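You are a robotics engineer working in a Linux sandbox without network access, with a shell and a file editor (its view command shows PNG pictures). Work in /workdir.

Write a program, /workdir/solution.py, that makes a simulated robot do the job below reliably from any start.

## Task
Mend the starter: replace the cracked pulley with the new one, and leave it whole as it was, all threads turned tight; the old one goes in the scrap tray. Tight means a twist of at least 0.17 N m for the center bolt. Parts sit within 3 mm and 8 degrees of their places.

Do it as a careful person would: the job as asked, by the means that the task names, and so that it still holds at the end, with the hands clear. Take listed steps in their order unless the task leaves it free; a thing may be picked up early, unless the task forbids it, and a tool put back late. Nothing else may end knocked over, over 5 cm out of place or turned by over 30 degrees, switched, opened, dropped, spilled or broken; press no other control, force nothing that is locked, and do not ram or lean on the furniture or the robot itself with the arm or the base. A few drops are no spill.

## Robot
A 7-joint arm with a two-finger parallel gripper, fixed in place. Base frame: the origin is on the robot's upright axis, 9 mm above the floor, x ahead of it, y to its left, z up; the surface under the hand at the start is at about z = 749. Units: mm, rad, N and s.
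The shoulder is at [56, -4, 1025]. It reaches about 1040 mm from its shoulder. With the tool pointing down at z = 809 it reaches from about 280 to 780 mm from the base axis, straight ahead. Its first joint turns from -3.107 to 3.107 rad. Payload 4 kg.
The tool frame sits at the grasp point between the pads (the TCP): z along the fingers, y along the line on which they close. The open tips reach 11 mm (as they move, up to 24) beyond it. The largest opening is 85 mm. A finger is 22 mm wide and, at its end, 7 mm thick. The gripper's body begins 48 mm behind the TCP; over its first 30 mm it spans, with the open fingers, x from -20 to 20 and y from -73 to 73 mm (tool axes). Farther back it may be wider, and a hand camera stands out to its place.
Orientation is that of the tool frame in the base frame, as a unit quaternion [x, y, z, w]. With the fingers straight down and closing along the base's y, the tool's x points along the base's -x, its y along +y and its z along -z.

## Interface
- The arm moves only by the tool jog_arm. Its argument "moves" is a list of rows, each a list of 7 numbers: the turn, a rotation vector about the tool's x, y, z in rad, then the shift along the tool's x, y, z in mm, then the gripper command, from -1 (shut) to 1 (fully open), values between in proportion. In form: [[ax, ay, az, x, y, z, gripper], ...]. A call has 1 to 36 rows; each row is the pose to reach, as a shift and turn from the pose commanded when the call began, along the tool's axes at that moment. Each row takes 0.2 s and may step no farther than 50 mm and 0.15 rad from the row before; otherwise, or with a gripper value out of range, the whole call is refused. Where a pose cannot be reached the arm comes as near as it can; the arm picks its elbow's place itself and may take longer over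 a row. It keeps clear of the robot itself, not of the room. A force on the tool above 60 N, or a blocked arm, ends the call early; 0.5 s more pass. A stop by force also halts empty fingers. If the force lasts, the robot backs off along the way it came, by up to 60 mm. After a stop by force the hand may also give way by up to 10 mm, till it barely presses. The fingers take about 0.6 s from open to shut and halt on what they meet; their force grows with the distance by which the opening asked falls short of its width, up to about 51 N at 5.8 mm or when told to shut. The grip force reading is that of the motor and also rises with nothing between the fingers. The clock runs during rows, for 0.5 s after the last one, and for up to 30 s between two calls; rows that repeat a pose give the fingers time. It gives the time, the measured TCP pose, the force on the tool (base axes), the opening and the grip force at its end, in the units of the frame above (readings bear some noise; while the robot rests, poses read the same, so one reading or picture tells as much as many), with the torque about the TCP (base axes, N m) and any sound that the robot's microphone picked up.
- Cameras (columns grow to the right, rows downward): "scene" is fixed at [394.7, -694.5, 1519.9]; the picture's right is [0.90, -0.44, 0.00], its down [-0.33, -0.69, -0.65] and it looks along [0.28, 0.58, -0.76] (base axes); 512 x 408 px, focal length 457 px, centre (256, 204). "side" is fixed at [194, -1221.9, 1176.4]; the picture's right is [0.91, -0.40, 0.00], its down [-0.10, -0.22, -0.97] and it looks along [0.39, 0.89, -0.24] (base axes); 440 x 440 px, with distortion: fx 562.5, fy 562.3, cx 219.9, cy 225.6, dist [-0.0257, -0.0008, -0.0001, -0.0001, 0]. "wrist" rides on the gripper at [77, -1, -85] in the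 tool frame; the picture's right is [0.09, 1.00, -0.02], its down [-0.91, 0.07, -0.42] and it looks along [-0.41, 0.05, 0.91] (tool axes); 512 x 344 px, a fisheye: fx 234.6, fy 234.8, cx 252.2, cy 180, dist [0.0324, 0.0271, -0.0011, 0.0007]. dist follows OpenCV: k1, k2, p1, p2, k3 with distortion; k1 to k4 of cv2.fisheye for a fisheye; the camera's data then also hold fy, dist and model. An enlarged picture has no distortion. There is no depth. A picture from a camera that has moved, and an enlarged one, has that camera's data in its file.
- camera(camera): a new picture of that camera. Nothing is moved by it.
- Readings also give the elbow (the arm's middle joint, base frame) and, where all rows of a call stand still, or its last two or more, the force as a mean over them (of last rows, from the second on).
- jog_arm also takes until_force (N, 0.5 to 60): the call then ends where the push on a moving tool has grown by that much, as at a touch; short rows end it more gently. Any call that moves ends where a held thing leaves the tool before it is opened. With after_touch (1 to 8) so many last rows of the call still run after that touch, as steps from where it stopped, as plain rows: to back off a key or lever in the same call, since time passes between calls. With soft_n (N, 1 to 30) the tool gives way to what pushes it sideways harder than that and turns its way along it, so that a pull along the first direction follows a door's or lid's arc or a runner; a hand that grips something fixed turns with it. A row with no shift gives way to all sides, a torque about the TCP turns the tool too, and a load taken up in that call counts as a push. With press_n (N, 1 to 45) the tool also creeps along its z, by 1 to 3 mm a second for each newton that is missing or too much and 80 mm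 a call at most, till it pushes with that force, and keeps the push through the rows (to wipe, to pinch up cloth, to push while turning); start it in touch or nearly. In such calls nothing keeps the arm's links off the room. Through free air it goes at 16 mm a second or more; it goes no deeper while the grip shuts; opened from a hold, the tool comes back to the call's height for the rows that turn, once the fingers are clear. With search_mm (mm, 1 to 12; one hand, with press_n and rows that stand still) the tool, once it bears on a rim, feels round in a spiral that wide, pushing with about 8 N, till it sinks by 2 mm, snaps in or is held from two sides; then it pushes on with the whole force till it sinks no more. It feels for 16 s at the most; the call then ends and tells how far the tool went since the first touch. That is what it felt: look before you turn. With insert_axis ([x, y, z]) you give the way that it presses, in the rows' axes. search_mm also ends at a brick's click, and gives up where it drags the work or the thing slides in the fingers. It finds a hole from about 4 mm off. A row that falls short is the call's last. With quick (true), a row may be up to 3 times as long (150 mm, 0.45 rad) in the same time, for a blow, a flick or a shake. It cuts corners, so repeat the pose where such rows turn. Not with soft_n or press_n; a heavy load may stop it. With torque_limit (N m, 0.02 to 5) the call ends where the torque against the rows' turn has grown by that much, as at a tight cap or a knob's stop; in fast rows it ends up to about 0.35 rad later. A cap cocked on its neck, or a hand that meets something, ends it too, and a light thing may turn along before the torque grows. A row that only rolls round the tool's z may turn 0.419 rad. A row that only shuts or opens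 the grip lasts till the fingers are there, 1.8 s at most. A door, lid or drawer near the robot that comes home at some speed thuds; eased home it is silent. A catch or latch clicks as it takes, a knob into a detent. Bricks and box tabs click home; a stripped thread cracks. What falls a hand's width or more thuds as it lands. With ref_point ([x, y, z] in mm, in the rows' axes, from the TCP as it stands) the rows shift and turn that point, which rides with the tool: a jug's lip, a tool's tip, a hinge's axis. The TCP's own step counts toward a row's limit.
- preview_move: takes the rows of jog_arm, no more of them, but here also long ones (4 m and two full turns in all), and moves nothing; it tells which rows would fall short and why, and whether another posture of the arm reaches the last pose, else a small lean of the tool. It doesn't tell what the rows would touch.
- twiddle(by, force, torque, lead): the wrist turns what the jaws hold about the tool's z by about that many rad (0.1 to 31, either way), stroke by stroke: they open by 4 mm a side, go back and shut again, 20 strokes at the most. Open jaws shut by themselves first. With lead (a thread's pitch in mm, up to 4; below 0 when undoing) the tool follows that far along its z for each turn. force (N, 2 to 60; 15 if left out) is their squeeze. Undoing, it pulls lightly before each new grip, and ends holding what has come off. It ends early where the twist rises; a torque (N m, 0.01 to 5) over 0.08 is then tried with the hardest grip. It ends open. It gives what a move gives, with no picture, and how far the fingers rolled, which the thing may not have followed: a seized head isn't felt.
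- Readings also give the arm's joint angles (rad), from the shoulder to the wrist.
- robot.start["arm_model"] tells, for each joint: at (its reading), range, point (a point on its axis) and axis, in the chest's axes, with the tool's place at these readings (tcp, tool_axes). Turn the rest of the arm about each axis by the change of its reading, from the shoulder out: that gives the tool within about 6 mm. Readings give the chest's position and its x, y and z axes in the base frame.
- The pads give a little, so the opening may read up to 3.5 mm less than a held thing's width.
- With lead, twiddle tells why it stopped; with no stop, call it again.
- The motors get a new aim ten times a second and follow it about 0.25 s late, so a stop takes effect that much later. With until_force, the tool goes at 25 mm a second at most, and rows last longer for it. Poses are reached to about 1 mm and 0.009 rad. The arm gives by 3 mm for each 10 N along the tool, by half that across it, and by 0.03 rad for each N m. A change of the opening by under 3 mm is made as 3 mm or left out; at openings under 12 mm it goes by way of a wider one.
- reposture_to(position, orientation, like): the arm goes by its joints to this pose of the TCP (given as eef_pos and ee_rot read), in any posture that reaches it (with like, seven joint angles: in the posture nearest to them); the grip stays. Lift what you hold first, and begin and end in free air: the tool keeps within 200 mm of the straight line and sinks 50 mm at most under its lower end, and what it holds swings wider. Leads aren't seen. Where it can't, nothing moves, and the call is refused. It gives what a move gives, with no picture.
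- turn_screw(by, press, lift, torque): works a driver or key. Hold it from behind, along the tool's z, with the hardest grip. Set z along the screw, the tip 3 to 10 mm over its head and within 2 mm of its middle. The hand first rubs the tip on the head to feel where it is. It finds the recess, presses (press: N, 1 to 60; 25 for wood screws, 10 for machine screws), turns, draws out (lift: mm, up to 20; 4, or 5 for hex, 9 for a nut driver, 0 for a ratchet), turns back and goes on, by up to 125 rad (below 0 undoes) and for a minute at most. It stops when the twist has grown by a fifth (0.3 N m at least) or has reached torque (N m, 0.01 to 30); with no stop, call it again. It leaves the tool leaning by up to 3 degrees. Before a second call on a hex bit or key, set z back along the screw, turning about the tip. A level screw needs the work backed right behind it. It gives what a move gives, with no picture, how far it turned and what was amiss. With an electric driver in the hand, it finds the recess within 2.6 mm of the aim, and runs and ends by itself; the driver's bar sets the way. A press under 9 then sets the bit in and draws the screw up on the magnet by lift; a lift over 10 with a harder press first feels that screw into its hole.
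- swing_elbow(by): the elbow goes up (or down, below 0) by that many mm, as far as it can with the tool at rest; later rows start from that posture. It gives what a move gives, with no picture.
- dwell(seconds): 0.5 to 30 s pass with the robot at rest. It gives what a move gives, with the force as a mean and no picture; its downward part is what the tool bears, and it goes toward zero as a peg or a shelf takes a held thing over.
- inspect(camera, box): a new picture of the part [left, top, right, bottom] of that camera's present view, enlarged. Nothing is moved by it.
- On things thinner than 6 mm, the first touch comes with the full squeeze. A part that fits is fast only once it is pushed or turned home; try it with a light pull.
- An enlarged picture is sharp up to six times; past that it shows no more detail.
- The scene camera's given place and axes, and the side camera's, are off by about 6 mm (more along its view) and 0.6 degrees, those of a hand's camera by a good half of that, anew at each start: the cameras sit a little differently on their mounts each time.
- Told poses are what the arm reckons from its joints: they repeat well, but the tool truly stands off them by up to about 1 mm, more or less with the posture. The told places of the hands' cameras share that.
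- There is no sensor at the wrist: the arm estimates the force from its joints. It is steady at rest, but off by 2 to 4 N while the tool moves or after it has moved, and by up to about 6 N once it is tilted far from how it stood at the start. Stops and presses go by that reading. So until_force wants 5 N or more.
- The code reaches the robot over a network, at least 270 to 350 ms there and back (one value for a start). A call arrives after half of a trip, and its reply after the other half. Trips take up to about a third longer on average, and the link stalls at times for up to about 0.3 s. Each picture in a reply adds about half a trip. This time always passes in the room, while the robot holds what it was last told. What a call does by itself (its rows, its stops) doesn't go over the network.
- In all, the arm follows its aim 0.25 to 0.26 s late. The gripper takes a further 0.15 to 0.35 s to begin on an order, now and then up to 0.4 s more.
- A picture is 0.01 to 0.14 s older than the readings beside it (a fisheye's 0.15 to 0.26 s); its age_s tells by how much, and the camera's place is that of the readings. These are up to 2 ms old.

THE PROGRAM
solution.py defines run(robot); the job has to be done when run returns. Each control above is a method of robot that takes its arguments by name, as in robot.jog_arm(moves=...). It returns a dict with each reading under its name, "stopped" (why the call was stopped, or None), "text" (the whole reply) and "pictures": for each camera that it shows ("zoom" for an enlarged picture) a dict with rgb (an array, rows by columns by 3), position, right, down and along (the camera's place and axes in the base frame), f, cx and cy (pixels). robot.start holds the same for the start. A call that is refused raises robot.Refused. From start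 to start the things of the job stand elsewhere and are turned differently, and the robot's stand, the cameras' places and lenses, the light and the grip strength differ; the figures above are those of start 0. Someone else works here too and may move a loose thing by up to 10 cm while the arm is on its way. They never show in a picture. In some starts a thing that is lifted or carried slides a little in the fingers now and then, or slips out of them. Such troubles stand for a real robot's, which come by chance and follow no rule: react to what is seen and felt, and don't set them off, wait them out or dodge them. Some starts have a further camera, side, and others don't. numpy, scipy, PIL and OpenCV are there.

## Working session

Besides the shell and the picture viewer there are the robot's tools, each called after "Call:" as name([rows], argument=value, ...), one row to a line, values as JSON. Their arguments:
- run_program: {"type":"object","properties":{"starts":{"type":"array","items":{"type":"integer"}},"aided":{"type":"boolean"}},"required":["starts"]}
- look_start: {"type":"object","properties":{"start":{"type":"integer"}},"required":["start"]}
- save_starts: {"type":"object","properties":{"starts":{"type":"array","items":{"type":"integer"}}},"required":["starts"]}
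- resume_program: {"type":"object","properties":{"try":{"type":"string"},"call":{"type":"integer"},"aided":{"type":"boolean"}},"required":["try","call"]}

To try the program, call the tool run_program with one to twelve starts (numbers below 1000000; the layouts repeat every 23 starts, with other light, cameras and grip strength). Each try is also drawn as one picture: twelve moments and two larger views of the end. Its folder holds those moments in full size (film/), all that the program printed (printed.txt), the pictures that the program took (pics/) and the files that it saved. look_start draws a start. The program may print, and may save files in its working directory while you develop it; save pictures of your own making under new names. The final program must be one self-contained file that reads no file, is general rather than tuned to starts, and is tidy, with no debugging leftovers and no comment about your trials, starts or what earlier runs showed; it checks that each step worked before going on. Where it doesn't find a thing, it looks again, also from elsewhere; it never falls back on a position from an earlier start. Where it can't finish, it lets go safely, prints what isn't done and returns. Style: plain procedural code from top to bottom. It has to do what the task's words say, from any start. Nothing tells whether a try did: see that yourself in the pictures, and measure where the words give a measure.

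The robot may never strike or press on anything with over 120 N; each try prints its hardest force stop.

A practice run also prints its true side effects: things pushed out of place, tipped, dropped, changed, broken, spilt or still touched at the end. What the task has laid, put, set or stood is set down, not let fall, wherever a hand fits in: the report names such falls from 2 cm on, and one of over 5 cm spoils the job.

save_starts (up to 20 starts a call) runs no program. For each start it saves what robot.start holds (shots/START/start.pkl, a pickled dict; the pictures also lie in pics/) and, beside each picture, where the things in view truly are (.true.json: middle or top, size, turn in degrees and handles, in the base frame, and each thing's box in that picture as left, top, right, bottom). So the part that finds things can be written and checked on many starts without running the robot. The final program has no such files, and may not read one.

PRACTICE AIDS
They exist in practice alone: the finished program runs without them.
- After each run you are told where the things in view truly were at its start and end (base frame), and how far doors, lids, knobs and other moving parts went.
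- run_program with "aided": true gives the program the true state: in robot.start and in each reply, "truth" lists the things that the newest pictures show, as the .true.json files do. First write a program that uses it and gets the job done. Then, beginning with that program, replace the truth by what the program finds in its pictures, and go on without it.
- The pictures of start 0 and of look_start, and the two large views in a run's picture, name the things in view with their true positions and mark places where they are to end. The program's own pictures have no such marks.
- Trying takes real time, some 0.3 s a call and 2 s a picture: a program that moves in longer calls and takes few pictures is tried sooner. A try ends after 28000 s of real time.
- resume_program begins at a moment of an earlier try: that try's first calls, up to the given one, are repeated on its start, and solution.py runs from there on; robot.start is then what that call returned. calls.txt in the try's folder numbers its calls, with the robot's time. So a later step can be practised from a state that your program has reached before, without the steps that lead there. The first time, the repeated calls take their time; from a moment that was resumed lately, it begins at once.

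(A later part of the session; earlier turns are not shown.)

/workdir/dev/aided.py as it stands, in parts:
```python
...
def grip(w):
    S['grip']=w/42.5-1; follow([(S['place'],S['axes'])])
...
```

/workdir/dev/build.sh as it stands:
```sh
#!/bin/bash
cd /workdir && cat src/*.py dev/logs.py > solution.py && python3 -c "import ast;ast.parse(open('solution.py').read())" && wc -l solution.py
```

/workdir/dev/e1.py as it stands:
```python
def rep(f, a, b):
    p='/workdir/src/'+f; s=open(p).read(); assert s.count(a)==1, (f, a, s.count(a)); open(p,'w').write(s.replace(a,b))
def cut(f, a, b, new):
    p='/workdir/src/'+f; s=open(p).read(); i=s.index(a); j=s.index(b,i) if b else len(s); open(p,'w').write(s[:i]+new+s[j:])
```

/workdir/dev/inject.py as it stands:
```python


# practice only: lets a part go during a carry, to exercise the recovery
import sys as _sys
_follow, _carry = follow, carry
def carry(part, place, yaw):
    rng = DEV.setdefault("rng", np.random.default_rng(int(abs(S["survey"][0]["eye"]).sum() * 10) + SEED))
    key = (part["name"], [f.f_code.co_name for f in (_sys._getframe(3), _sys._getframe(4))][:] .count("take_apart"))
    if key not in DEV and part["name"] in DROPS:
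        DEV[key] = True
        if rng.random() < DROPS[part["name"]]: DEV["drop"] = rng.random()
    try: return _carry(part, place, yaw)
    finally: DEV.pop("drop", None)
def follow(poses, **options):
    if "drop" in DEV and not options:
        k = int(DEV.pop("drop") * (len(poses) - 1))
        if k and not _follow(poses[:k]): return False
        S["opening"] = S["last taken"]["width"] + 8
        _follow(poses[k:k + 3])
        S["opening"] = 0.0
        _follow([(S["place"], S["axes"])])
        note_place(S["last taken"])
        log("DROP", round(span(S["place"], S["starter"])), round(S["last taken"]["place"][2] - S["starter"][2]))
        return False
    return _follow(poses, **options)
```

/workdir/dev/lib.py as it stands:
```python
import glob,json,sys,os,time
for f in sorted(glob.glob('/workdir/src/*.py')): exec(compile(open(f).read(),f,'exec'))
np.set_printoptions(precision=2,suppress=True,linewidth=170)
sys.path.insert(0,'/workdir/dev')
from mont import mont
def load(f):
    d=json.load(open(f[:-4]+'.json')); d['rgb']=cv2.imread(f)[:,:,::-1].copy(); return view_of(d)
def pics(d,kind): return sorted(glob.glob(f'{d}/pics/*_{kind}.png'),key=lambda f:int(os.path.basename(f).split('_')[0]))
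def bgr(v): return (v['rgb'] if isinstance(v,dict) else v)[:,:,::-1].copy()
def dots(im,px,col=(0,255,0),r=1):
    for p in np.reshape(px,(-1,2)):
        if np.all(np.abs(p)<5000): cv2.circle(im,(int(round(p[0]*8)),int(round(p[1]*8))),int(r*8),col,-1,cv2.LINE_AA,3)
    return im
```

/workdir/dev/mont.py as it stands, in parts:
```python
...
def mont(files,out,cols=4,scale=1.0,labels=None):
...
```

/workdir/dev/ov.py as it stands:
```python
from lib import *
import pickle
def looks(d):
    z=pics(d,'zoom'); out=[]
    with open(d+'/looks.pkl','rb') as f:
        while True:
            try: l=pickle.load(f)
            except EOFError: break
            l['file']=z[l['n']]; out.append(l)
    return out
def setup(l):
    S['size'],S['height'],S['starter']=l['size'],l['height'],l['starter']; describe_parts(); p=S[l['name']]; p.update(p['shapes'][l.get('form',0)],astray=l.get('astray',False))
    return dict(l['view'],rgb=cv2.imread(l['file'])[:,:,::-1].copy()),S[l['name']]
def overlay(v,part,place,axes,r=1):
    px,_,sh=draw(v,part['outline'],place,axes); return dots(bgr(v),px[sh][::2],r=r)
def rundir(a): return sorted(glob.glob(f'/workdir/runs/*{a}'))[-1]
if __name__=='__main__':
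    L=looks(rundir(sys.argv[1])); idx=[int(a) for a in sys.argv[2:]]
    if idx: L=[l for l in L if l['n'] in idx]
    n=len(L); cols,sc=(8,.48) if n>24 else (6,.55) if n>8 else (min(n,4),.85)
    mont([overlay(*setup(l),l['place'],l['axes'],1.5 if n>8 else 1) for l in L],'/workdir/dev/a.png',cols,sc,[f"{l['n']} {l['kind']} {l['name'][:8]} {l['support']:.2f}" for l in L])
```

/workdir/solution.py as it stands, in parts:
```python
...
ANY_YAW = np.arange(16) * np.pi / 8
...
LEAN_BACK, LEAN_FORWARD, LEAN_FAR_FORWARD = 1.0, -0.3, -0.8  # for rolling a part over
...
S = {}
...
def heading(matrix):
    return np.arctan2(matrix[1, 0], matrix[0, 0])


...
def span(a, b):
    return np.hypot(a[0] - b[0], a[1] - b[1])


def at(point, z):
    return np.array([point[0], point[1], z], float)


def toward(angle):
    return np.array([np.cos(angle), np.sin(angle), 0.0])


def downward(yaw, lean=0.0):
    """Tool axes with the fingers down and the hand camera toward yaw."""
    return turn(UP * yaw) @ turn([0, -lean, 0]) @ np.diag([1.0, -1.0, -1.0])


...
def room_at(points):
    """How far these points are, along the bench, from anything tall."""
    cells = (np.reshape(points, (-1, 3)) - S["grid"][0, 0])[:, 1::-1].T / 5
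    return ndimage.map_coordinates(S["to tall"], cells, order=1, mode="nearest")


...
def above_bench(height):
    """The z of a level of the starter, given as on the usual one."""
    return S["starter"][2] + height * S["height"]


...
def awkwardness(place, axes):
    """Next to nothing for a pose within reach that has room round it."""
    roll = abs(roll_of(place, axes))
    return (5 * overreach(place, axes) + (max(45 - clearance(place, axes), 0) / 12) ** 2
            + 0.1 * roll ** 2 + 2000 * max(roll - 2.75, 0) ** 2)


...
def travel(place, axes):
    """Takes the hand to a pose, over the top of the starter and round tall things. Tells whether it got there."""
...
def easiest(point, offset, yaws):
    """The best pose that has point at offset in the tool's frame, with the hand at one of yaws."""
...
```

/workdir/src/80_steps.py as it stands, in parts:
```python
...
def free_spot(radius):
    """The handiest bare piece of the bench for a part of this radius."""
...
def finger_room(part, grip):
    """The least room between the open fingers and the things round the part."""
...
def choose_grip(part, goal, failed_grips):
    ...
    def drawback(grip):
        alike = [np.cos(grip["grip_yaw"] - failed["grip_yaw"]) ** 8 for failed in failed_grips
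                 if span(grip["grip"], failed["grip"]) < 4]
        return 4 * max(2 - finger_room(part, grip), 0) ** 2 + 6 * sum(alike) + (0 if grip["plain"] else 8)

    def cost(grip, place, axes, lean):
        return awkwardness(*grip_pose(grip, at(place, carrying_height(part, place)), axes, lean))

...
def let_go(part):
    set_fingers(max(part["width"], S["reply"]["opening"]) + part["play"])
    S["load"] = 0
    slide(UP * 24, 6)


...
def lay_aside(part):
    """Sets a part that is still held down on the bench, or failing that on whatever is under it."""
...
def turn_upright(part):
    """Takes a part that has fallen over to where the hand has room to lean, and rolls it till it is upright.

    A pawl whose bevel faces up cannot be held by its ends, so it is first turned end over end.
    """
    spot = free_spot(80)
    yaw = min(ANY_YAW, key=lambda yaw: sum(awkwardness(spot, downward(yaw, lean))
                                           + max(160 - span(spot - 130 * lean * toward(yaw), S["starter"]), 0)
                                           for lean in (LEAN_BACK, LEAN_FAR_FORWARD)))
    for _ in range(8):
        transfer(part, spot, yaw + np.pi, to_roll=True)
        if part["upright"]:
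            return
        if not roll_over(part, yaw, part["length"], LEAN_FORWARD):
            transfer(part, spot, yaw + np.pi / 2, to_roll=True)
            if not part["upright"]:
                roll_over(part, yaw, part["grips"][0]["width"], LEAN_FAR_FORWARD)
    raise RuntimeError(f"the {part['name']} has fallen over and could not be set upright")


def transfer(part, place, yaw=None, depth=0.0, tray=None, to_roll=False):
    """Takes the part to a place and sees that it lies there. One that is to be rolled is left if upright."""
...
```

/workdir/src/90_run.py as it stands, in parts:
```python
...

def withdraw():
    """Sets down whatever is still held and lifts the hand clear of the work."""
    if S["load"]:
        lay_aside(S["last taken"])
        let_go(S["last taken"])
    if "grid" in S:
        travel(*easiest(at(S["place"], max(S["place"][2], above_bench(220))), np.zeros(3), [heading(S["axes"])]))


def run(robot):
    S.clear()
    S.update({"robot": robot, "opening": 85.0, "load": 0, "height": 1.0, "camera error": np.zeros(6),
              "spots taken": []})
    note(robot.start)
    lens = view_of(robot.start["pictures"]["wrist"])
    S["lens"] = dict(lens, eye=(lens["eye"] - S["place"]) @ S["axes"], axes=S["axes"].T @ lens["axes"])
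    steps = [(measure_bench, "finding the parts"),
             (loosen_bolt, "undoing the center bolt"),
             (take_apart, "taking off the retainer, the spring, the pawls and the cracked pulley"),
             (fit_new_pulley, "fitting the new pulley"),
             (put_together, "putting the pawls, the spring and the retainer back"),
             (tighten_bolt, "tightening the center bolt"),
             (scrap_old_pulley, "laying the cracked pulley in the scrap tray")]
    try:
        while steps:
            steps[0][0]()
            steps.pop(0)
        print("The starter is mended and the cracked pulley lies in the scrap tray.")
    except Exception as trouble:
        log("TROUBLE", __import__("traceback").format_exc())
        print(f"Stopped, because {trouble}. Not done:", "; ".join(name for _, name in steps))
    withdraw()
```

```bash
cd /workdir; grep -n -B9 -A12 BLOCKED runs/022_start142/log.txt | cut -c1-230
```

```text
126-886.2 grip 0.451 [0.   3.71 4.74] -1.571 True 28.392 0 1.51
127-898.6 took first pawl 0.0 7.877 [ 0.29 -0.32  5.86]
128-898.6 STUCK
129-902.0 SEARCH first pawl
130-906.7 #51 see first pawl [575.95  -6.38 729.02] 157.3 4.9 sup 0.98 err [-0.05  0.62 -0.98] 0.3 tilt 0
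131-922.4 #52 see first pawl [577.19  -6.3  729.64] 157.3 0.5 sup 0.98 err [ 1.19  0.7  -0.36] 0.3 tilt 0
132-929.1 #53 stereo first pawl [577.14  -6.24 729.17] 157.2 0.6 sup 0.99 err [ 1.14  0.76 -0.83] 0.2 tilt 0
133-929.1 at? first pawl [-84.89  63.3  -36.99] 1.233
134-929.1 grip 6.443 [0.   3.71 4.74] -1.571 True 27.817 0 1.51
135:939.1 BLOCKED [-0.4   0.46  5.66]
136-941.0 SEARCH first pawl
137-945.6 #54 see first pawl [576.02  -6.72 728.73] 157.4 4.9 sup 0.98 err [ 0.02  0.28 -1.27] 0.4 tilt 0
138-961.5 #55 see first pawl [577.02  -6.13 729.56] 157.3 0.6 sup 0.98 err [ 1.02  0.87 -0.44] 0.3 tilt 0
139-968.2 #56 stereo first pawl [576.91  -6.18 728.73] 157.2 0.5 sup 0.98 err [ 0.91  0.82 -1.27] 0.2 tilt 0
140-968.2 at? first pawl [-85.11  63.37 -36.99] 1.233
141-968.2 grip 8.436 [  0.   -19.46   4.74] -1.571 False 19.519 0 1.51
142-978.3 took first pawl 11.6 11.399 [-0.06 -0.16  0.26]
143-980.2 ASIDE
144-985.0 #57 held first pawl [487.43   8.13 768.71] 157.0 0.2 sup 0.97 err [1.43 1.13 0.71] 0.0 tilt 0
145-985.0 shift [0.45 0.7  0.04] [ 0.01 -0.   -0.03]
146-994.6 lowered [0.52 0.44 0.46] [1.0, 0.4, 2.1]
147-1002.7 #58 see first pawl [485.96   7.65 729.61] 157.6 0.0 sup 0.98 err [ 0.96  0.65 -0.39] 0.6 tilt 0
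```

```bash
cd /workdir/dev; sed -n 110,126p ../runs/022_start142/log.txt | cut -c1-200; python3 - <<'E'
from ov import *
d=rundir('022_start142')
L=[l for l in looks(d) if l['n'] in (51,52,54)]
for t in L[0]['truth']: print(t['name'],t.get('centre'),t.get('size'),t.get('yaw'))
mont([cv2.resize(bgr(setup(l)[0]),(500,500)) for l in L]+[cv2.resize(cv2.imread(d+'/map.png'),(500,500))],'a.png',4,1,['a','b','c','d'])
E
```

```text
791.6 took first pawl 0.0 7.877 [-0.11  0.05 -0.54]
791.6 STUCK
795.0 SEARCH first pawl
799.7 #44 see first pawl [477.03  12.27 761.53] 135.1 0.0 sup 0.0 err [ 30.03 -93.73  31.53] 14.1 tilt 0
819.4 #45 see first pawl [447.31 107.93 728.17] 121.7 1.3 sup 0.96 err [ 0.31  1.93 -1.83] 0.7 tilt 0
826.4 #46 see first pawl [448.27 107.51 729.63] 121.4 1.1 sup 0.98 err [ 1.27  1.51 -0.37] 0.4 tilt 0
834.7 #47 stereo first pawl [448.1  107.81 727.65] 121.4 0.6 sup 0.96 err [ 1.1   1.81 -2.35] 0.4 tilt 0
834.7 at? first pawl [-213.92  177.36  -36.99] 0.608
834.7 grip 6.079 [0.   3.71 4.74] -1.571 True 56.42 0 1.51
846.5 took first pawl 8.1 7.877 [0.16 0.42 0.16]
856.4 DROP 112 59
859.8 SEARCH first pawl
864.4 #48 see first pawl [577.07  -6.36 729.74] 157.4 1.0 sup 0.96 err [ 1.07  0.64 -0.26] 0.4 tilt 0
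879.2 #49 see first pawl [577.05  -6.24 729.99] 157.3 0.4 sup 0.99 err [ 1.05  0.76 -0.01] 0.3 tilt 0
886.2 #50 stereo first pawl [576.66  -6.16 727.19] 157.1 0.9 sup 0.94 err [ 0.66  0.84 -2.81] 0.1 tilt 0
886.2 at? first pawl [-85.37  63.38 -36.99] 1.231
886.2 grip 0.451 [0.   3.71 4.74] -1.571 True 28.392 0 1.51
new pulley [661.0, -102.0, 766.0] [109.0, 109.0, 27.0] -94.0
starter pawl [426.0, -202.0, 735.0] [12.0, 40.0, 10.0] -113.0
starter pawl [576.0, -7.0, 735.0] [12.0, 40.0, 10.0] 157.0
pawl retainer [481.0, -103.0, 736.0] [80.0, 80.0, 13.0] -95.0
center bolt [481.0, -102.0, 741.0] [17.0, 17.0, 24.0] 108.0
cracked pulley [476.0, -337.0, 743.0] [109.0, 109.0, 27.0] -113.0
scrap tray None [139.0, 139.0] -92.0
scrap tray [615.0, 124.0, 740.0] [145.0, 145.0, 20.0] -92.0
leaflet [962.0, -157.0, 855.0] [398.0, 183.0, 251.0] -95.0
```

View /workdir/dev/a.png

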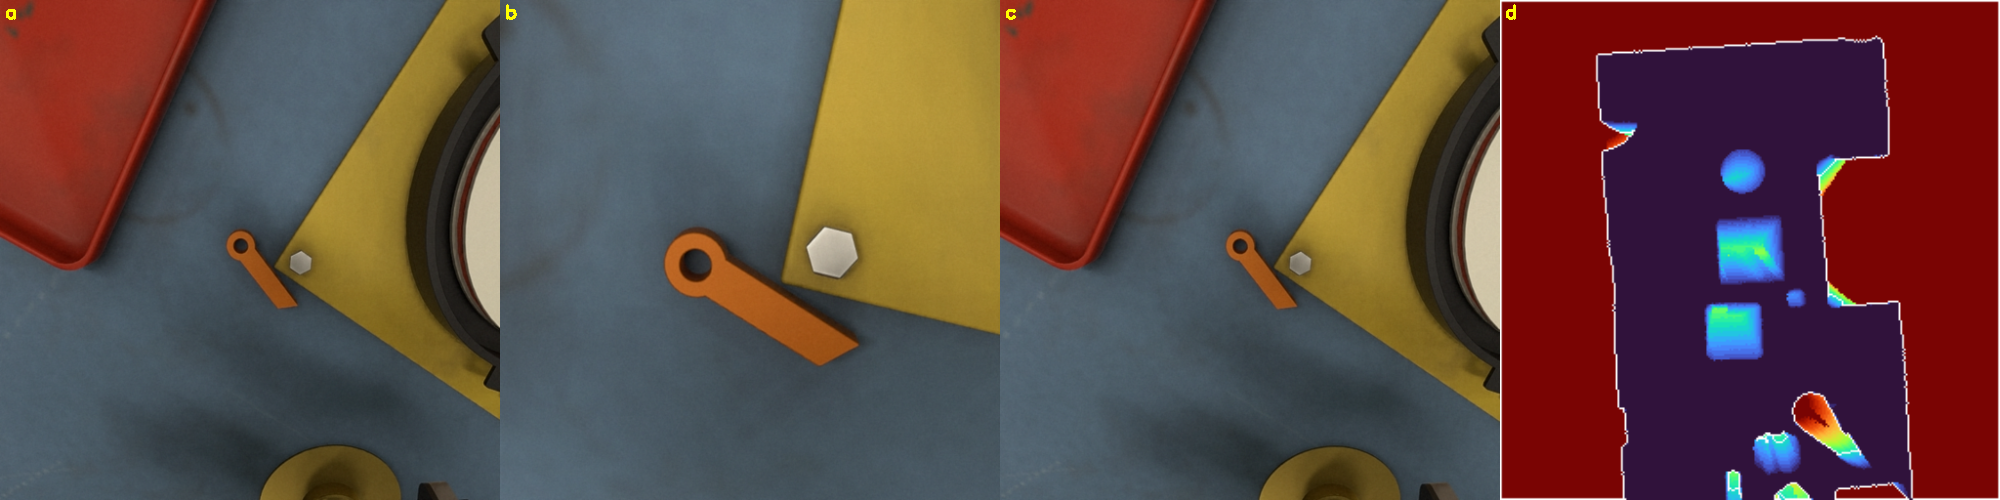

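```bash
cd /workdir/dev; python3 - <<'E'
from e1 import *
rep('80_steps.py','''return 4 * max(2 - finger_room(part, grip), 0) ** 2 + 6 * sum(alike) + (0 if grip["plain"] else 8)''','''return 6 * max(2 - finger_room(part, grip), 0) ** 2 + 9 * sum(alike) + (0 if grip["plain"] else 14)''')
cut('80_steps.py','''    spot = free_spot(80)
''','''    for _ in range(8):
        transfer(part, spot''','''    def cost(yaw):
        over_starter = max(160 - span(spot - 130 * toward(yaw), S["starter"]),
                           160 - span(spot + 105 * toward(yaw), S["starter"]), 0)
        under_forearm = np.clip(130 - room_at(spot - 380 * toward(yaw))[0], 0, 130) / 10
        return over_starter + under_forearm + sum(awkwardness(spot, downward(yaw, lean))
                                                  for lean in (LEAN_BACK, LEAN_FAR_FORWARD))

    spot = free_spot(80)
    yaw = min(ANY_YAW, key=cost)
''')
cut('90_run.py','def withdraw():','def run(robot)','''def withdraw():
    """Sets down whatever is still held and lifts the hand clear of the work."""
    if S["load"]:
        lay_aside(S["last taken"])
        let_go(S["last taken"])
    if "grid" in S:
        travel(*easiest(at(S["place"], max(S["place"][2], above_bench(220))), np.zeros(3), [heading(S["axes"])]))


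''')
rep('90_run.py','''    withdraw()
''','''    try:
        withdraw()
    except Exception as trouble:
        print(f"The hand could not be drawn back, because {trouble}.")
''')
E
cd ..; dev/build.sh; cat dev/inject.py >> solution.py; echo 'SEED = 0; DROPS = {"retainer": 0.6, "old pulley": 0.6, "new pulley": 0.8}' >> solution.py
```

```text
1403 solution.py
```

Call:
run_program(starts=[111,112,113,114,115,116,117,118,119,120], aided=true)

```text
start 111: the program ran to its end; ended at 1393 s after 453 calls; force stops 0; side effects: none; picture: runs/024_start111/film.png
truly, at the start (base frame, mm): new pulley middle [679.0, -387.0, 764.0], turned -180.0 degrees; starter pawl middle [671.0, -258.0, 795.0], turned -84.0 degrees; starter pawl middle [658.0, -189.0, 795.0], turned 96.0 degrees; pawl retainer middle [665.0, -223.0, 809.0], turned -84.0 degrees; center bolt middle [665.0, -223.0, 814.0], turned -84.0 degrees; cracked pulley middle [665.0, -223.0, 788.0], turned -84.0 degrees; scrap tray top [580.0, 5.0, 753.0], turned -109.0 degrees; scrap tray middle [580.0, 5.0, 760.0], turned -109.0 degrees; paint can middle [399.0, -251.0, 825.0], turned 0.0 degrees; spark plug middle [509.0, 412.0, 796.0], turned -84.0 degrees; cover gasket middle [637.0, 356.0, 762.0], turned -84.0 degrees
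truly, at the end (base frame, mm): new pulley middle [665.0, -224.0, 788.0], turned -84.0 degrees; starter pawl middle [671.0, -258.0, 795.0], turned -84.0 degrees; starter pawl middle [658.0, -189.0, 795.0], turned 96.0 degrees; pawl retainer middle [665.0, -223.0, 809.0], turned -81.0 degrees; center bolt middle [665.0, -223.0, 814.0], turned 18.0 degrees; cracked pulley middle [580.0, 6.0, 768.0], turned -46.0 degrees; scrap tray top [580.0, 5.0, 753.0], turned -109.0 degrees; scrap tray middle [580.0, 5.0, 760.0], turned -109.0 degrees; paint can middle [399.0, -251.0, 825.0], turned 0.0 degrees; leaflet middle [903.0, -166.0, 876.0], turned -94.0 degrees; cover gasket middle [637.0, 356.0, 762.0], turned -84.0 degrees
The starter is mended and the cracked pulley lies in the scrap tray.

start 112: the program ran to its end; ended at 1218 s after 422 calls; force stops 0; side effects: none; picture: runs/024_start112/film.png
truly, at the start (base frame, mm): new pulley middle [272.0, -670.0, 818.0], turned -154.0 degrees; starter pawl middle [386.0, -567.0, 848.0], turned -148.0 degrees; starter pawl middle [447.0, -521.0, 848.0], turned 32.0 degrees; pawl retainer middle [417.0, -544.0, 863.0], turned -148.0 degrees; center bolt middle [417.0, -544.0, 867.0], turned -148.0 degrees; cracked pulley middle [417.0, -544.0, 842.0], turned -148.0 degrees; scrap tray top [615.0, -353.0, 807.0], turned -168.0 degrees
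truly, at the end (base frame, mm): new pulley middle [417.0, -544.0, 842.0], turned -148.0 degrees; starter pawl middle [386.0, -567.0, 848.0], turned -147.0 degrees; starter pawl middle [447.0, -521.0, 848.0], turned 32.0 degrees; pawl retainer middle [417.0, -545.0, 863.0], turned -154.0 degrees; center bolt middle [417.0, -544.0, 867.0], turned -180.0 degrees; cracked pulley middle [614.0, -353.0, 822.0], turned -135.0 degrees; scrap tray top [615.0, -353.0, 807.0], turned -168.0 degrees; scrap tray middle [615.0, -353.0, 814.0], turned -168.0 degrees; cover gasket middle [967.0, -247.0, 817.0], turned -148.0 degrees
The starter is mended and the cracked pulley lies in the scrap tray.

start 113: the program ran to its end; ended at 1189 s after 425 calls; force stops 0; side effects: none; picture: runs/024_start113/film.png
truly, at the start (base frame, mm): new pulley middle [643.0, -349.0, 752.0], turned 37.0 degrees; starter pawl middle [690.0, -202.0, 785.0], turned -81.0 degrees; starter pawl middle [673.0, -129.0, 785.0], turned 99.0 degrees; pawl retainer middle [682.0, -165.0, 801.0], turned -81.0 degrees; center bolt middle [682.0, -165.0, 805.0], turned -81.0 degrees; cracked pulley middle [682.0, -165.0, 778.0], turned -81.0 degrees; scrap tray top [676.0, 228.0, 741.0], turned -82.0 degrees; chain lube can middle [460.0, -115.0, 822.0], turned 69.0 degrees
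truly, at the end (base frame, mm): new pulley middle [682.0, -166.0, 778.0], turned 99.0 degrees; starter pawl middle [691.0, -202.0, 785.0], turned -81.0 degrees; starter pawl middle [673.0, -130.0, 785.0], turned 100.0 degrees; pawl retainer middle [682.0, -166.0, 801.0], turned -80.0 degrees; center bolt middle [682.0, -165.0, 805.0], turned 116.0 degrees; cracked pulley middle [675.0, 228.0, 756.0], turned -67.0 degrees; scrap tray top [676.0, 228.0, 741.0], turned -82.0 degrees; scrap tray middle [676.0, 228.0, 748.0], turned -82.0 degrees; cover gasket middle [627.0, 418.0, 749.0], turned -81.0 degrees; spark plug middle [489.0, 471.0, 782.0], turned -81.0 degrees; valve cover middle [673.0, 535.0, 773.0], turned -91.0 degrees; cover bolt middle [482.0, 512.0, 758.0], turned -81.0 degrees; chain lube can middle [460.0, -115.0, 822.0], turned 69.0 degrees; cover bolt middle [476.0, 554.0, 758.0], turned -81.0 degrees
The starter is mended and the cracked pulley lies in the scrap tray.

start 114: the program ran to its end; ended at 1122 s after 380 calls; force stops 0; side effects: none; picture: runs/024_start114/film.png
truly, at the start (base frame, mm): new pulley middle [587.0, 110.0, 756.0], turned -10.0 degrees; starter pawl middle [657.0, -206.0, 784.0], turned -88.0 degrees; starter pawl middle [650.0, -143.0, 784.0], turned 92.0 degrees; pawl retainer middle [654.0, -175.0, 798.0], turned -88.0 degrees; center bolt middle [654.0, -175.0, 801.0], turned -88.0 degrees; cracked pulley middle [654.0, -175.0, 778.0], turned -88.0 degrees; scrap tray top [615.0, -427.0, 747.0], turned -68.0 degrees
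truly, at the end (base frame, mm): new pulley middle [654.0, -175.0, 778.0], turned -88.0 degrees; starter pawl middle [657.0, -206.0, 784.0], turned -87.0 degrees; starter pawl middle [650.0, -143.0, 784.0], turned 93.0 degrees; pawl retainer middle [654.0, -174.0, 798.0], turned -88.0 degrees; center bolt middle [654.0, -175.0, 801.0], turned -86.0 degrees; cracked pulley middle [616.0, -427.0, 760.0], turned -113.0 degrees; scrap tray top [615.0, -427.0, 747.0], turned -68.0 degrees; scrap tray middle [615.0, -427.0, 753.0], turned -68.0 degrees; brake fluid bottle middle [405.0, -684.0, 849.0], turned 72.0 degrees; leaflet middle [878.0, -169.0, 868.0], turned -100.0 degrees
The starter is mended and the cracked pulley lies in the scrap tray.

start 115: the program ran to its end; ended at 976 s after 370 calls; force stops 0; side effects: none; picture: runs/024_start115/film.png
truly, at the start (base frame, mm): new pulley middle [638.0, -400.0, 764.0], turned 13.0 degrees; starter pawl middle [666.0, -261.0, 795.0], turned -93.0 degrees; starter pawl middle [665.0, -189.0, 795.0], turned 87.0 degrees; pawl retainer middle [665.0, -225.0, 810.0], turned -93.0 degrees; center bolt middle [665.0, -225.0, 814.0], turned -93.0 degrees; cracked pulley middle [665.0, -225.0, 789.0], turned -93.0 degrees; scrap tray top [683.0, 39.0, 753.0], turned -73.0 degrees; brake fluid bottle middle [377.0, -152.0, 859.0], turned -39.0 degrees
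truly, at the end (base frame, mm): new pulley middle [665.0, -225.0, 789.0], turned 86.0 degrees; starter pawl middle [665.0, -260.0, 795.0], turned -94.0 degrees; starter pawl middle [664.0, -189.0, 795.0], turned 86.0 degrees; pawl retainer middle [670.0, -222.0, 810.0], turned -87.0 degrees; center bolt middle [671.0, -340.0, 757.0], turned -98.0 degrees; cracked pulley middle [460.0, 134.0, 764.0], turned -45.0 degrees; scrap tray top [683.0, 39.0, 753.0], turned -73.0 degrees; brake fluid bottle middle [377.0, -152.0, 859.0], turned -39.0 degrees; mineral spirits bottle middle [834.0, -489.0, 869.0], turned -79.0 degrees; scrap tray middle [683.0, 39.0, 760.0], turned -73.0 degrees; leaflet middle [993.0, -155.0, 878.0], turned -90.0 degrees
Stopped, because the center bolt is not in its hole. Not done: tightening the center bolt; laying the cracked pulley in the scrap tray

start 116: the program ran to its end; ended at 1304 s after 450 calls; force stops 0; side effects: none; picture: runs/024_start116/film.png
truly, at the start (base frame, mm): new pulley middle [566.0, -95.0, 725.0], turned -33.0 degrees; starter pawl middle [778.0, -40.0, 754.0], turned -77.0 degrees; starter pawl middle [759.0, 23.0, 754.0], turned 103.0 degrees; pawl retainer middle [768.0, -9.0, 768.0], turned -77.0 degrees; center bolt middle [768.0, -9.0, 772.0], turned -77.0 degrees; cracked pulley middle [768.0, -9.0, 748.0], turned -77.0 degrees; scrap tray top [649.0, 221.0, 715.0], turned -60.0 degrees; scrap tray middle [649.0, 221.0, 722.0], turned -60.0 degrees; paint can middle [358.0, 398.0, 788.0], turned -45.0 degrees
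truly, at the end (base frame, mm): new pulley middle [768.0, -9.0, 748.0], turned -78.0 degrees; starter pawl middle [778.0, -41.0, 754.0], turned -78.0 degrees; starter pawl middle [759.0, 23.0, 754.0], turned 101.0 degrees; pawl retainer middle [768.0, -8.0, 768.0], turned -66.0 degrees; center bolt middle [768.0, -9.0, 772.0], turned -36.0 degrees; cracked pulley middle [652.0, 222.0, 729.0], turned -45.0 degrees; scrap tray top [649.0, 221.0, 715.0], turned -60.0 degrees; scrap tray middle [649.0, 221.0, 722.0], turned -60.0 degrees; paint can middle [358.0, 398.0, 788.0], turned -45.0 degrees; mineral spirits bottle middle [921.0, 367.0, 831.0], turned 168.0 degrees; cover gasket middle [682.0, 569.0, 724.0], turned -77.0 degrees
The starter is mended and the cracked pulley lies in the scrap tray.

start 117: the program ran to its end; ended at 1187 s after 397 calls; force stops 0; side effects: none; picture: runs/024_start117/film.png
truly, at the start (base frame, mm): new pulley middle [624.0, -391.0, 773.0], turned 9.0 degrees; starter pawl middle [706.0, -231.0, 806.0], turned -82.0 degrees; starter pawl middle [690.0, -158.0, 806.0], turned 98.0 degrees; pawl retainer middle [698.0, -195.0, 822.0], turned -82.0 degrees; center bolt middle [698.0, -195.0, 826.0], turned -82.0 degrees; cracked pulley middle [698.0, -195.0, 799.0], turned -82.0 degrees; scrap tray top [719.0, 98.0, 762.0], turned -75.0 degrees; chain lube can middle [522.0, 37.0, 842.0], turned -143.0 degrees; scrap tray middle [719.0, 98.0, 769.0], turned -75.0 degrees
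truly, at the end (base frame, mm): new pulley middle [697.0, -195.0, 799.0], turned 97.0 degrees; starter pawl middle [705.0, -231.0, 806.0], turned -82.0 degrees; starter pawl middle [690.0, -158.0, 806.0], turned 98.0 degrees; pawl retainer middle [698.0, -195.0, 822.0], turned -82.0 degrees; center bolt middle [698.0, -195.0, 826.0], turned -16.0 degrees; cracked pulley middle [719.0, 99.0, 777.0], turned -45.0 degrees; scrap tray top [719.0, 98.0, 762.0], turned -75.0 degrees; scrap tray middle [719.0, 98.0, 769.0], turned -75.0 degrees; chain lube can middle [522.0, 37.0, 842.0], turned -143.0 degrees; spray can middle [967.0, 125.0, 853.0], turned -77.0 degrees; cover gasket middle [654.0, 388.0, 770.0], turned -82.0 degrees; leaflet middle [976.0, -240.0, 886.0], turned -76.0 degrees
The starter is mended and the cracked pulley lies in the scrap tray.

start 118: the program ran to its end; ended at 1259 s after 436 calls; force stops 0; side effects: none; picture: runs/024_start118/film.png
truly, at the start (base frame, mm): new pulley middle [460.0, -494.0, 809.0], turned 84.0 degrees; starter pawl middle [602.0, -391.0, 840.0], turned -99.0 degrees; starter pawl middle [608.0, -319.0, 840.0], turned 81.0 degrees; pawl retainer middle [605.0, -355.0, 855.0], turned -99.0 degrees; center bolt middle [605.0, -355.0, 859.0], turned -99.0 degrees; cracked pulley middle [605.0, -355.0, 834.0], turned -99.0 degrees; scrap tray top [679.0, 62.0, 798.0], turned -56.0 degrees
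truly, at the end (base frame, mm): new pulley middle [604.0, -355.0, 834.0], turned 80.0 degrees; starter pawl middle [600.0, -391.0, 840.0], turned -100.0 degrees; starter pawl middle [608.0, -319.0, 840.0], turned 79.0 degrees; pawl retainer middle [604.0, -355.0, 855.0], turned -100.0 degrees; center bolt middle [605.0, -355.0, 859.0], turned 58.0 degrees; cracked pulley middle [680.0, 62.0, 813.0], turned -67.0 degrees; scrap tray top [679.0, 62.0, 798.0], turned -56.0 degrees; scrap tray middle [679.0, 62.0, 805.0], turned -56.0 degrees; chain lube can middle [449.0, -68.0, 887.0], turned 117.0 degrees; cover gasket middle [747.0, 268.0, 808.0], turned -99.0 degrees; spark plug middle [622.0, 364.0, 848.0], turned -99.0 degrees; cover bolt middle [631.0, 415.0, 819.0], turned -99.0 degrees; cover bolt middle [639.0, 467.0, 819.0], turned -99.0 degrees
The starter is mended and the cracked pulley lies in the scrap tray.

start 119: the program ran to its end; ended at 1256 s after 429 calls; force stops 0; side effects: none; picture: runs/024_start119/film.png
truly, at the start (base frame, mm): new pulley middle [638.0, -324.0, 743.0], turned -13.0 degrees; starter pawl middle [661.0, -70.0, 772.0], turned 86.0 degrees; pawl retainer middle [661.0, -103.0, 786.0], turned -94.0 degrees; center bolt middle [661.0, -103.0, 789.0], turned -94.0 degrees; cracked pulley middle [661.0, -103.0, 766.0], turned -94.0 degrees; scrap tray top [615.0, 124.0, 733.0], turned -92.0 degrees; scrap tray middle [615.0, 124.0, 740.0], turned -92.0 degrees
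truly, at the end (base frame, mm): new pulley middle [661.0, -103.0, 766.0], turned 86.0 degrees; starter pawl middle [660.0, -70.0, 772.0], turned 87.0 degrees; pawl retainer middle [661.0, -103.0, 786.0], turned -99.0 degrees; center bolt middle [661.0, -103.0, 789.0], turned -82.0 degrees; cracked pulley middle [616.0, 125.0, 747.0], turned -68.0 degrees; scrap tray top [615.0, 124.0, 733.0], turned -92.0 degrees; scrap tray middle [615.0, 124.0, 740.0], turned -92.0 degrees; kitchen roll middle [835.0, 351.0, 839.0], turned 82.0 degrees; cover gasket middle [739.0, 467.0, 738.0], turned -94.0 degrees
The starter is mended and the cracked pulley lies in the scrap tray.

start 120: the program ran to its end; ended at 1205 s after 425 calls; force stops 0; side effects: none; picture: runs/024_start120/film.png
truly, at the start (base frame, mm): new pulley middle [614.0, 350.0, 735.0], turned 138.0 degrees; starter pawl middle [643.0, 148.0, 766.0], turned 95.0 degrees; pawl retainer middle [649.0, 112.0, 781.0], turned -85.0 degrees; center bolt middle [649.0, 112.0, 785.0], turned -85.0 degrees; cracked pulley middle [649.0, 112.0, 759.0], turned -85.0 degrees; scrap tray top [574.0, -142.0, 724.0], turned -106.0 degrees; spark plug socket middle [436.0, 173.0, 770.0], turned -166.0 degrees; scrap tray middle [574.0, -142.0, 731.0], turned -106.0 degrees; leaflet middle [910.0, 83.0, 858.0], turned -92.0 degrees; chain lube can middle [312.0, -224.0, 812.0], turned 65.0 degrees
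truly, at the end (base frame, mm): new pulley middle [649.0, 112.0, 759.0], turned 95.0 degrees; starter pawl middle [656.0, 76.0, 766.0], turned -85.0 degrees; starter pawl middle [644.0, 147.0, 766.0], turned 95.0 degrees; pawl retainer middle [650.0, 111.0, 781.0], turned -81.0 degrees; center bolt middle [649.0, 112.0, 785.0], turned -17.0 degrees; cracked pulley middle [575.0, -142.0, 739.0], turned -113.0 degrees; scrap tray top [574.0, -142.0, 724.0], turned -106.0 degrees; scrap tray middle [574.0, -142.0, 731.0], turned -106.0 degrees; chain lube can middle [312.0, -224.0, 812.0], turned 65.0 degrees; spark plug socket middle [436.0, 173.0, 770.0], turned -166.0 degrees
truly, parts that move: brown parts box lid flap turns from 90 (shut) to 0 (open) degrees: 0 at the start, 0 to 0 on the way, 0 at the end
The starter is mended and the cracked pulley lies in the scrap tray.
```

```bash
cd /workdir; python3 dev/sum.py 024 | cut -c1-900; cd dev; cat > nudged.py <<'E'
from ov import *
for d in sorted(glob.glob('/workdir/runs/0[012]*')):
    try: L=looks(d)
    except Exception: continue
    log=open(d+'/log.txt').read().split('\n'); out=[]
    for i,l in enumerate(log):
        w=l.split()
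        if len(w)>2 and w[1]=='SEARCH':
            prev=' '.join(log[max(0,i-3):i])
            if 'DROP' in prev or 'ROLLED' in prev or 'BLOCKED' in prev: continue
            out.append(f"{w[0]} {' '.join(w[2:])} "+('stuck' if 'STUCK' in prev else 'left' if 'left' in prev or 'slip' in prev else 'unseen' if 'sup 0.0' in prev else '?'))
    if out: print(d[-12:],out[:6])
E
python3 nudged.py
```

```text
111 OK :: cal4/4 h0.977 s1.002 off |ret DROP 244 42 SEAR |spr L1 p0:1 |fir |sec |old DROP 291 58 SEAR |old |new L21 p0:0 |fir |sec(W0.0) STUCK SEAR #39sec=0.0 |sec(W0.0) STUCK SEAR |sec ASIDE #46sec=0.43 L2 p0:2 |sec L9 p0:4 p2:-0 |spr |ret TIGHT |old
112 OK :: cal4/2 h0.961 s1.085 off |ret DROP 53 73 SEAR #8ret=0.0 |ret |spr |fir |sec |old |new |fir |sec |spr |ret DROP 7 72 SEAR #45ret=0.0 |ret TIGHT |old DROP 230 41 SEAR #55old=0.39 |old
113 OK :: cal4/4 h1.037 s1.066 off |ret |spr |fir |sec |old DROP 139 63 SEAR |old |new DROP 66 77 SEAR #32new=0.0 |new |fir |sec |spr |ret DROP 49 77 SEAR #48ret=0.0 #49ret=0.0 |ret TIGHT |old
114 OK :: cal4/2 h0.872 s0.906 off |ret |spr |fir |sec |old |new DROP 220 45 SEAR |new |fir |sec |spr |ret TIGHT |old DROP 155 37 SEAR |old
115 Stopped, because the center bolt is not in its hole :: cal4/4 h0.996 s1.018 off |ret DROP 156 53 SEAR |ret |spr |fir |sec |old DROP 207 58 SEAR |old |new |fir |sec L5 p0:5 p2:1 |spr |ret DROP 0 75 SEAR |ret stopped: the grip shut on nothing'] [664.6, -225.6, 849.0] 0.0 TROU
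116 OK :: cal4/2 h0.909 s0.941 off |ret DROP 136 51 SEAR |ret |spr |fir |sec |old DROP 106 61 SEAR |old |new DROP 102 62 SEAR |new L11 p0:11 p2:0 |fir #43sec=0.0 #44sec=0.0 SEAR #45sec=0.0 |sec L4 p0:4 p2:0 |spr |ret DROP 6 68 SEAR #55ret=0.0 #56ret=0.0 #57ret=0.0 #58ret=0.0 #59ret=0.0 |ret TIGHT |old DROP 259 40 SEAR
117 OK :: cal4/4 h1.041 s1.067 off |ret |spr |fir |sec |old DROP 283 52 SEAR |old |new DROP 113 68 SEAR |new |fir |sec |spr |ret TIGHT |old
118 OK :: cal4/2 h0.987 s1.021 off |ret DROP 156 48 SEAR |ret |spr |fir |sec |old |new DROP 11 74 SEAR #32new=0.0 #33new=0.0 #34new=0.0 #35new=0.0 #36new=0.0 #37new=0.0 |new |fir |sec |spr(W0.0) STUCK SEAR #50spr=0.0 ROOM -1 |spr |ret TIGHT |old
119 OK :: cal4/2 h0.91 s0.934 off |ret |spr |fir |sec |old DROP 29 71 SEAR #26old=0.0 #29old=0.53 |old |new DROP 118 56 SEAR |new <678.2'stopped in row 8: the held thing left the tool; the commanded pose is now the measured one'] [646.9, -244.4, > SEAR |new |fir |sec |spr |ret DROP 146 44 SEAR |ret #55ret=0.43 #55slid L1 p0:1 p2:1 p3.5:-1 TIGHT |old
120 OK :: cal4/3 h0.979 s1.035 off |ret |spr |fir |sec |old |new |fir |sec |spr <735.2'stopped in row 13: the held thing left the tool; the commanded pose is now the measured one'] [574.5, 285.2, > SEAR SEAR |spr |spr ROLLED 21.6 None SEAR |spr |ret TIGHT |old DROP 265 41 SEAR
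/015_start10 ['552.0 new pulley unseen']
s/015_start2 ['387.5 retainer left']
s/015_start3 ['506.2 new pulley left']
s/015_start5 ['356.4 retainer left', '703.2 retainer left']
s/015_start7 ['568.9 new pulley ?']
016_start101 ['478.8 new pulley unseen']
016_start103 ['427.1 old pulley left', '569.4 first pawl unseen', '686.1 second pawl unseen']
016_start104 ['517.3 new pulley unseen']
016_start111 ['393.3 retainer ?', '422.1 retainer ?', '452.2 retainer ?', '481.9 retainer ?', '512.1 retainer ?', '542.1 retainer ?']
017_start103 ['687.9 first pawl unseen']
017_start106 ['842.3 second pawl unseen']
017_start111 ['821.0 retainer ?']
017_start112 ['703.7 second pawl unseen']
017_start113 ['710.6 first pawl stuck']
017_start114 ['503.6 second pawl left']
017_start115 ['820.6 spring stuck', '926.4 retainer stuck', '951.0 retainer stuck', '1037.7 retainer stuck']
017_start116 ['700.3 first pawl unseen', '809.0 spring stuck']
018_start103 ['546.9 first pawl ?', '639.8 first pawl ?', '693.3 first pawl stuck', '724.9 first pawl ?', '870.8 first pawl ?']
018_start114 ['582.1 first pawl ?', '707.5 first pawl ?', '787.9 first pawl ?']
018_start120 ['592.0 first pawl ?', '716.6 first pawl ?', '767.9 first pawl stuck', '798.2 first pawl ?', '849.7 first pawl stuck', '879.4 first pawl ?']
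019_start124 ['531.0 first pawl ?', '703.1 first pawl left', '845.0 first pawl ?', '955.4 first pawl stuck', '984.9 first pawl ?', '1103.3 first pawl stuck']
019_start126 ['717.8 first pawl ?', '816.3 first pawl stuck', '852.7 first pawl ?', '954.3 first pawl stuck', '1051.5 first pawl stuck', '1082.2 first pawl ?']
019_start127 ['588.5 second pawl ?', '789.9 second pawl ?', '990.3 second pawl ?', '1081.1 second pawl stuck', '1112.2 second pawl ?', '1205.5 second pawl stuck']
019_start130 ['608.4 second pawl unseen', '650.8 second pawl ?', '689.2 second pawl ?', '906.5 second pawl ?', '1312.6 second pawl stuck']
021_start122 ['1487.6 spring unseen']
021_start123 ['513.0 spring ?']
021_start124 ['565.6 second pawl ?']
021_start126 ['836.9 first pawl stuck', '891.2 first pawl stuck', '992.6 first pawl stuck', '1046.0 first pawl stuck', '1099.1 first pawl stuck']
021_start127 ['458.1 spring left', '626.1 second pawl ?']
021_start129 ['857.4 new pulley unseen']
022_start121 ['554.0 first pawl ?']
022_start122 ['896.0 second pawl ?', '958.7 second pawl ?', '1276.3 first pawl ?', '1550.5 second pawl unseen', '1580.9 second pawl ?', '1686.8 second pawl ?']
022_start123 ['517.0 spring ?', '679.5 first pawl ?']
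022_start126 ['824.2 spring ?']
022_start127 ['603.0 second pawl ?', '818.0 second pawl stuck', '1439.2 first pawl stuck', '1480.0 first pawl stuck', '1655.8 first pawl stuck']
022_start129 ['647.2 second pawl stuck']
022_start130 ['456.8 spring ?']
022_start142 ['716.0 new pulley stuck', '795.0 first pawl stuck', '902.0 first pawl stuck']
024_start111 ['794.5 second pawl stuck', '846.7 second pawl stuck']
024_start116 ['765.9 second pawl unseen']
024_start118 ['856.0 spring stuck']
024_start119 ['681.6 new pulley left']
024_start120 ['738.5 spring left', '748.3 spring ?']
```

```bash
cd /workdir/dev; python3 - <<'E'
from ov import *
d=rundir('024_start117'); L=looks(d); ims=[];lab=[]
for name,k in (('retainer',4),('old pulley',0),('new pulley',1),('new pulley',-1),('housing',0),('retainer',-1)):
    l=[l for l in L if l['name']==name and l['kind']=='see'][k]; ims.append(cv2.resize(bgr(setup(l)[0]),(620,620))); lab.append(f"{name} {l['n']}")
mont(ims,'a.png',3,1,lab)
E
```

```text
(no output)
```

View /workdir/dev/a.png

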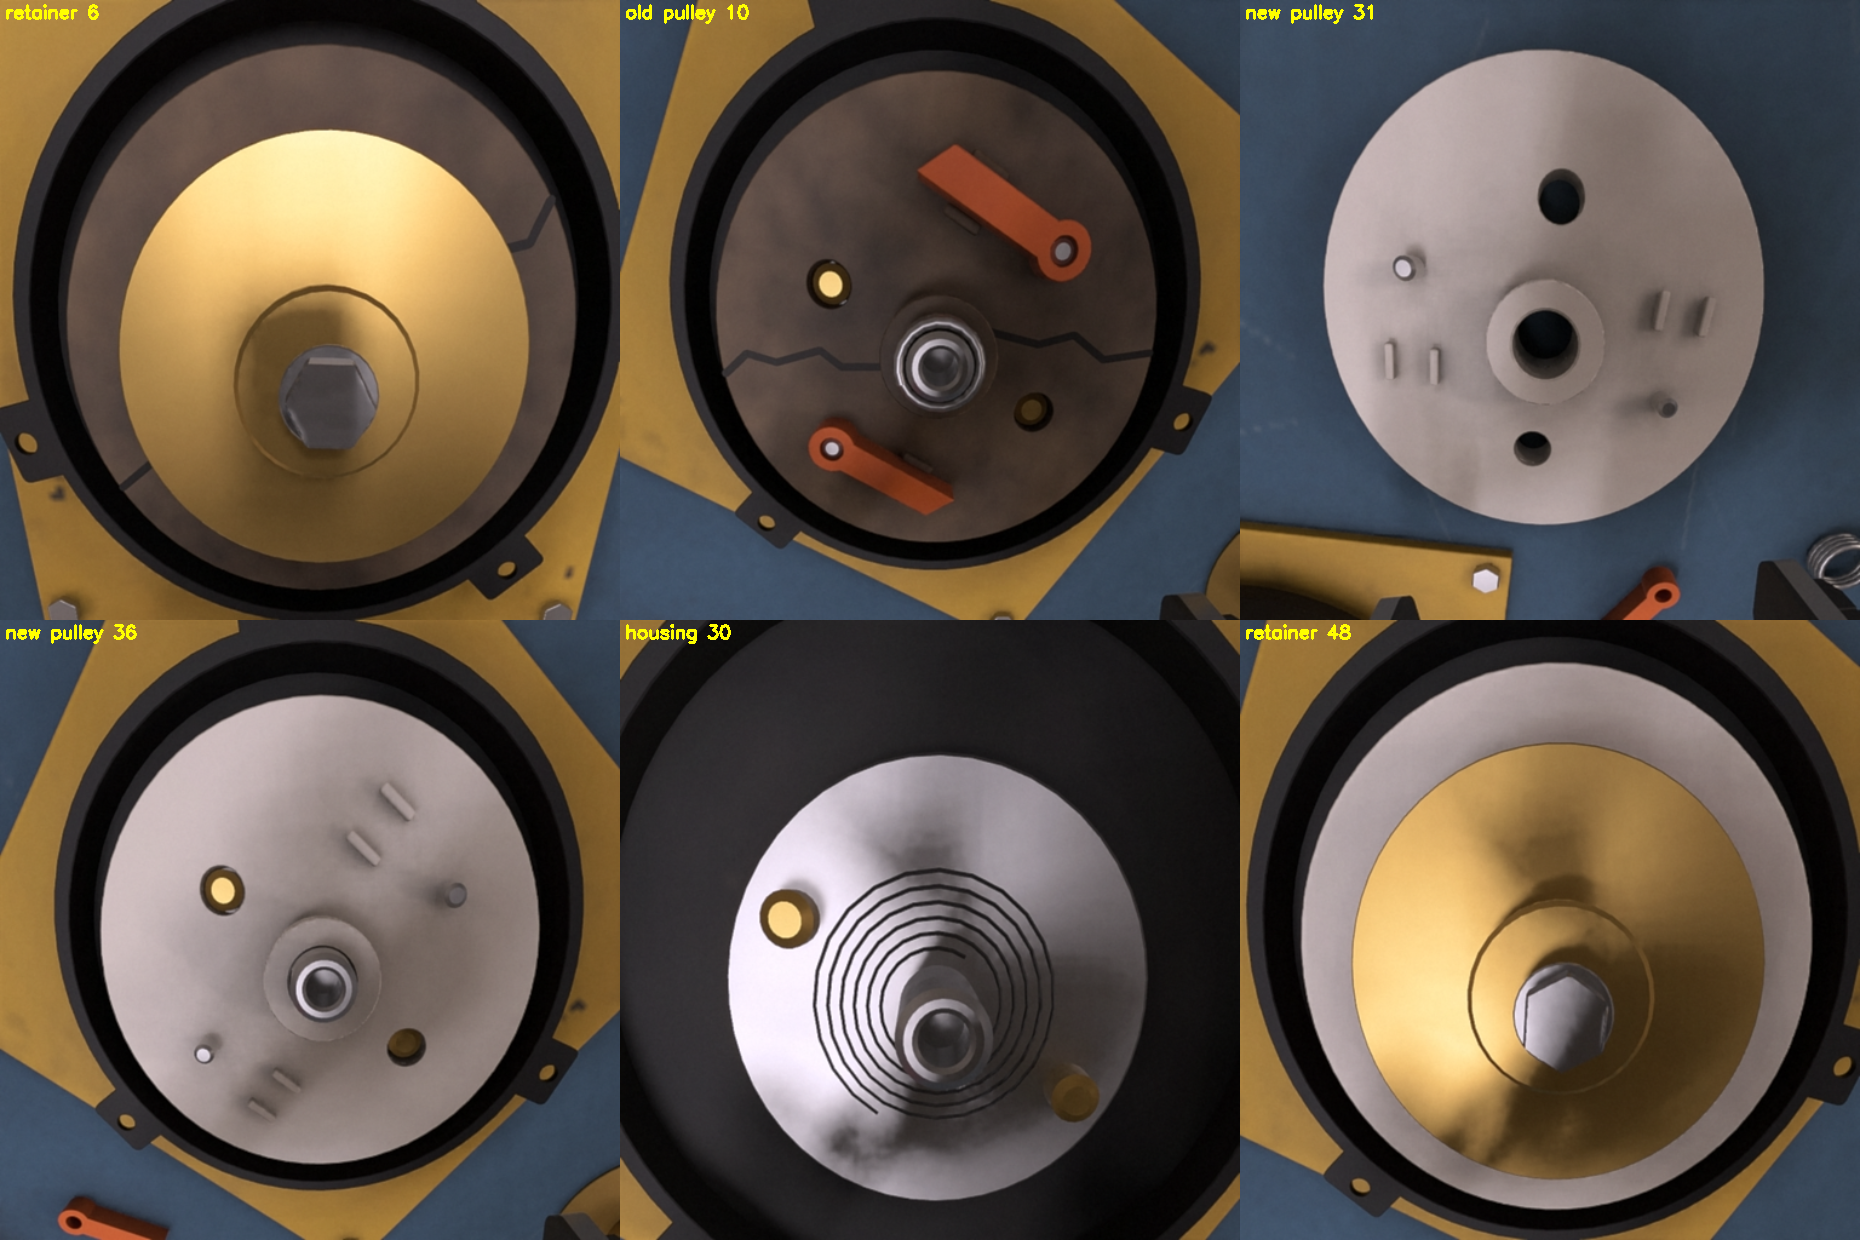

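```bash
cd /workdir; rm -rf dev/src_024; cp -r src dev/src_024; dev/build.sh
```

```text
1403 solution.py
```

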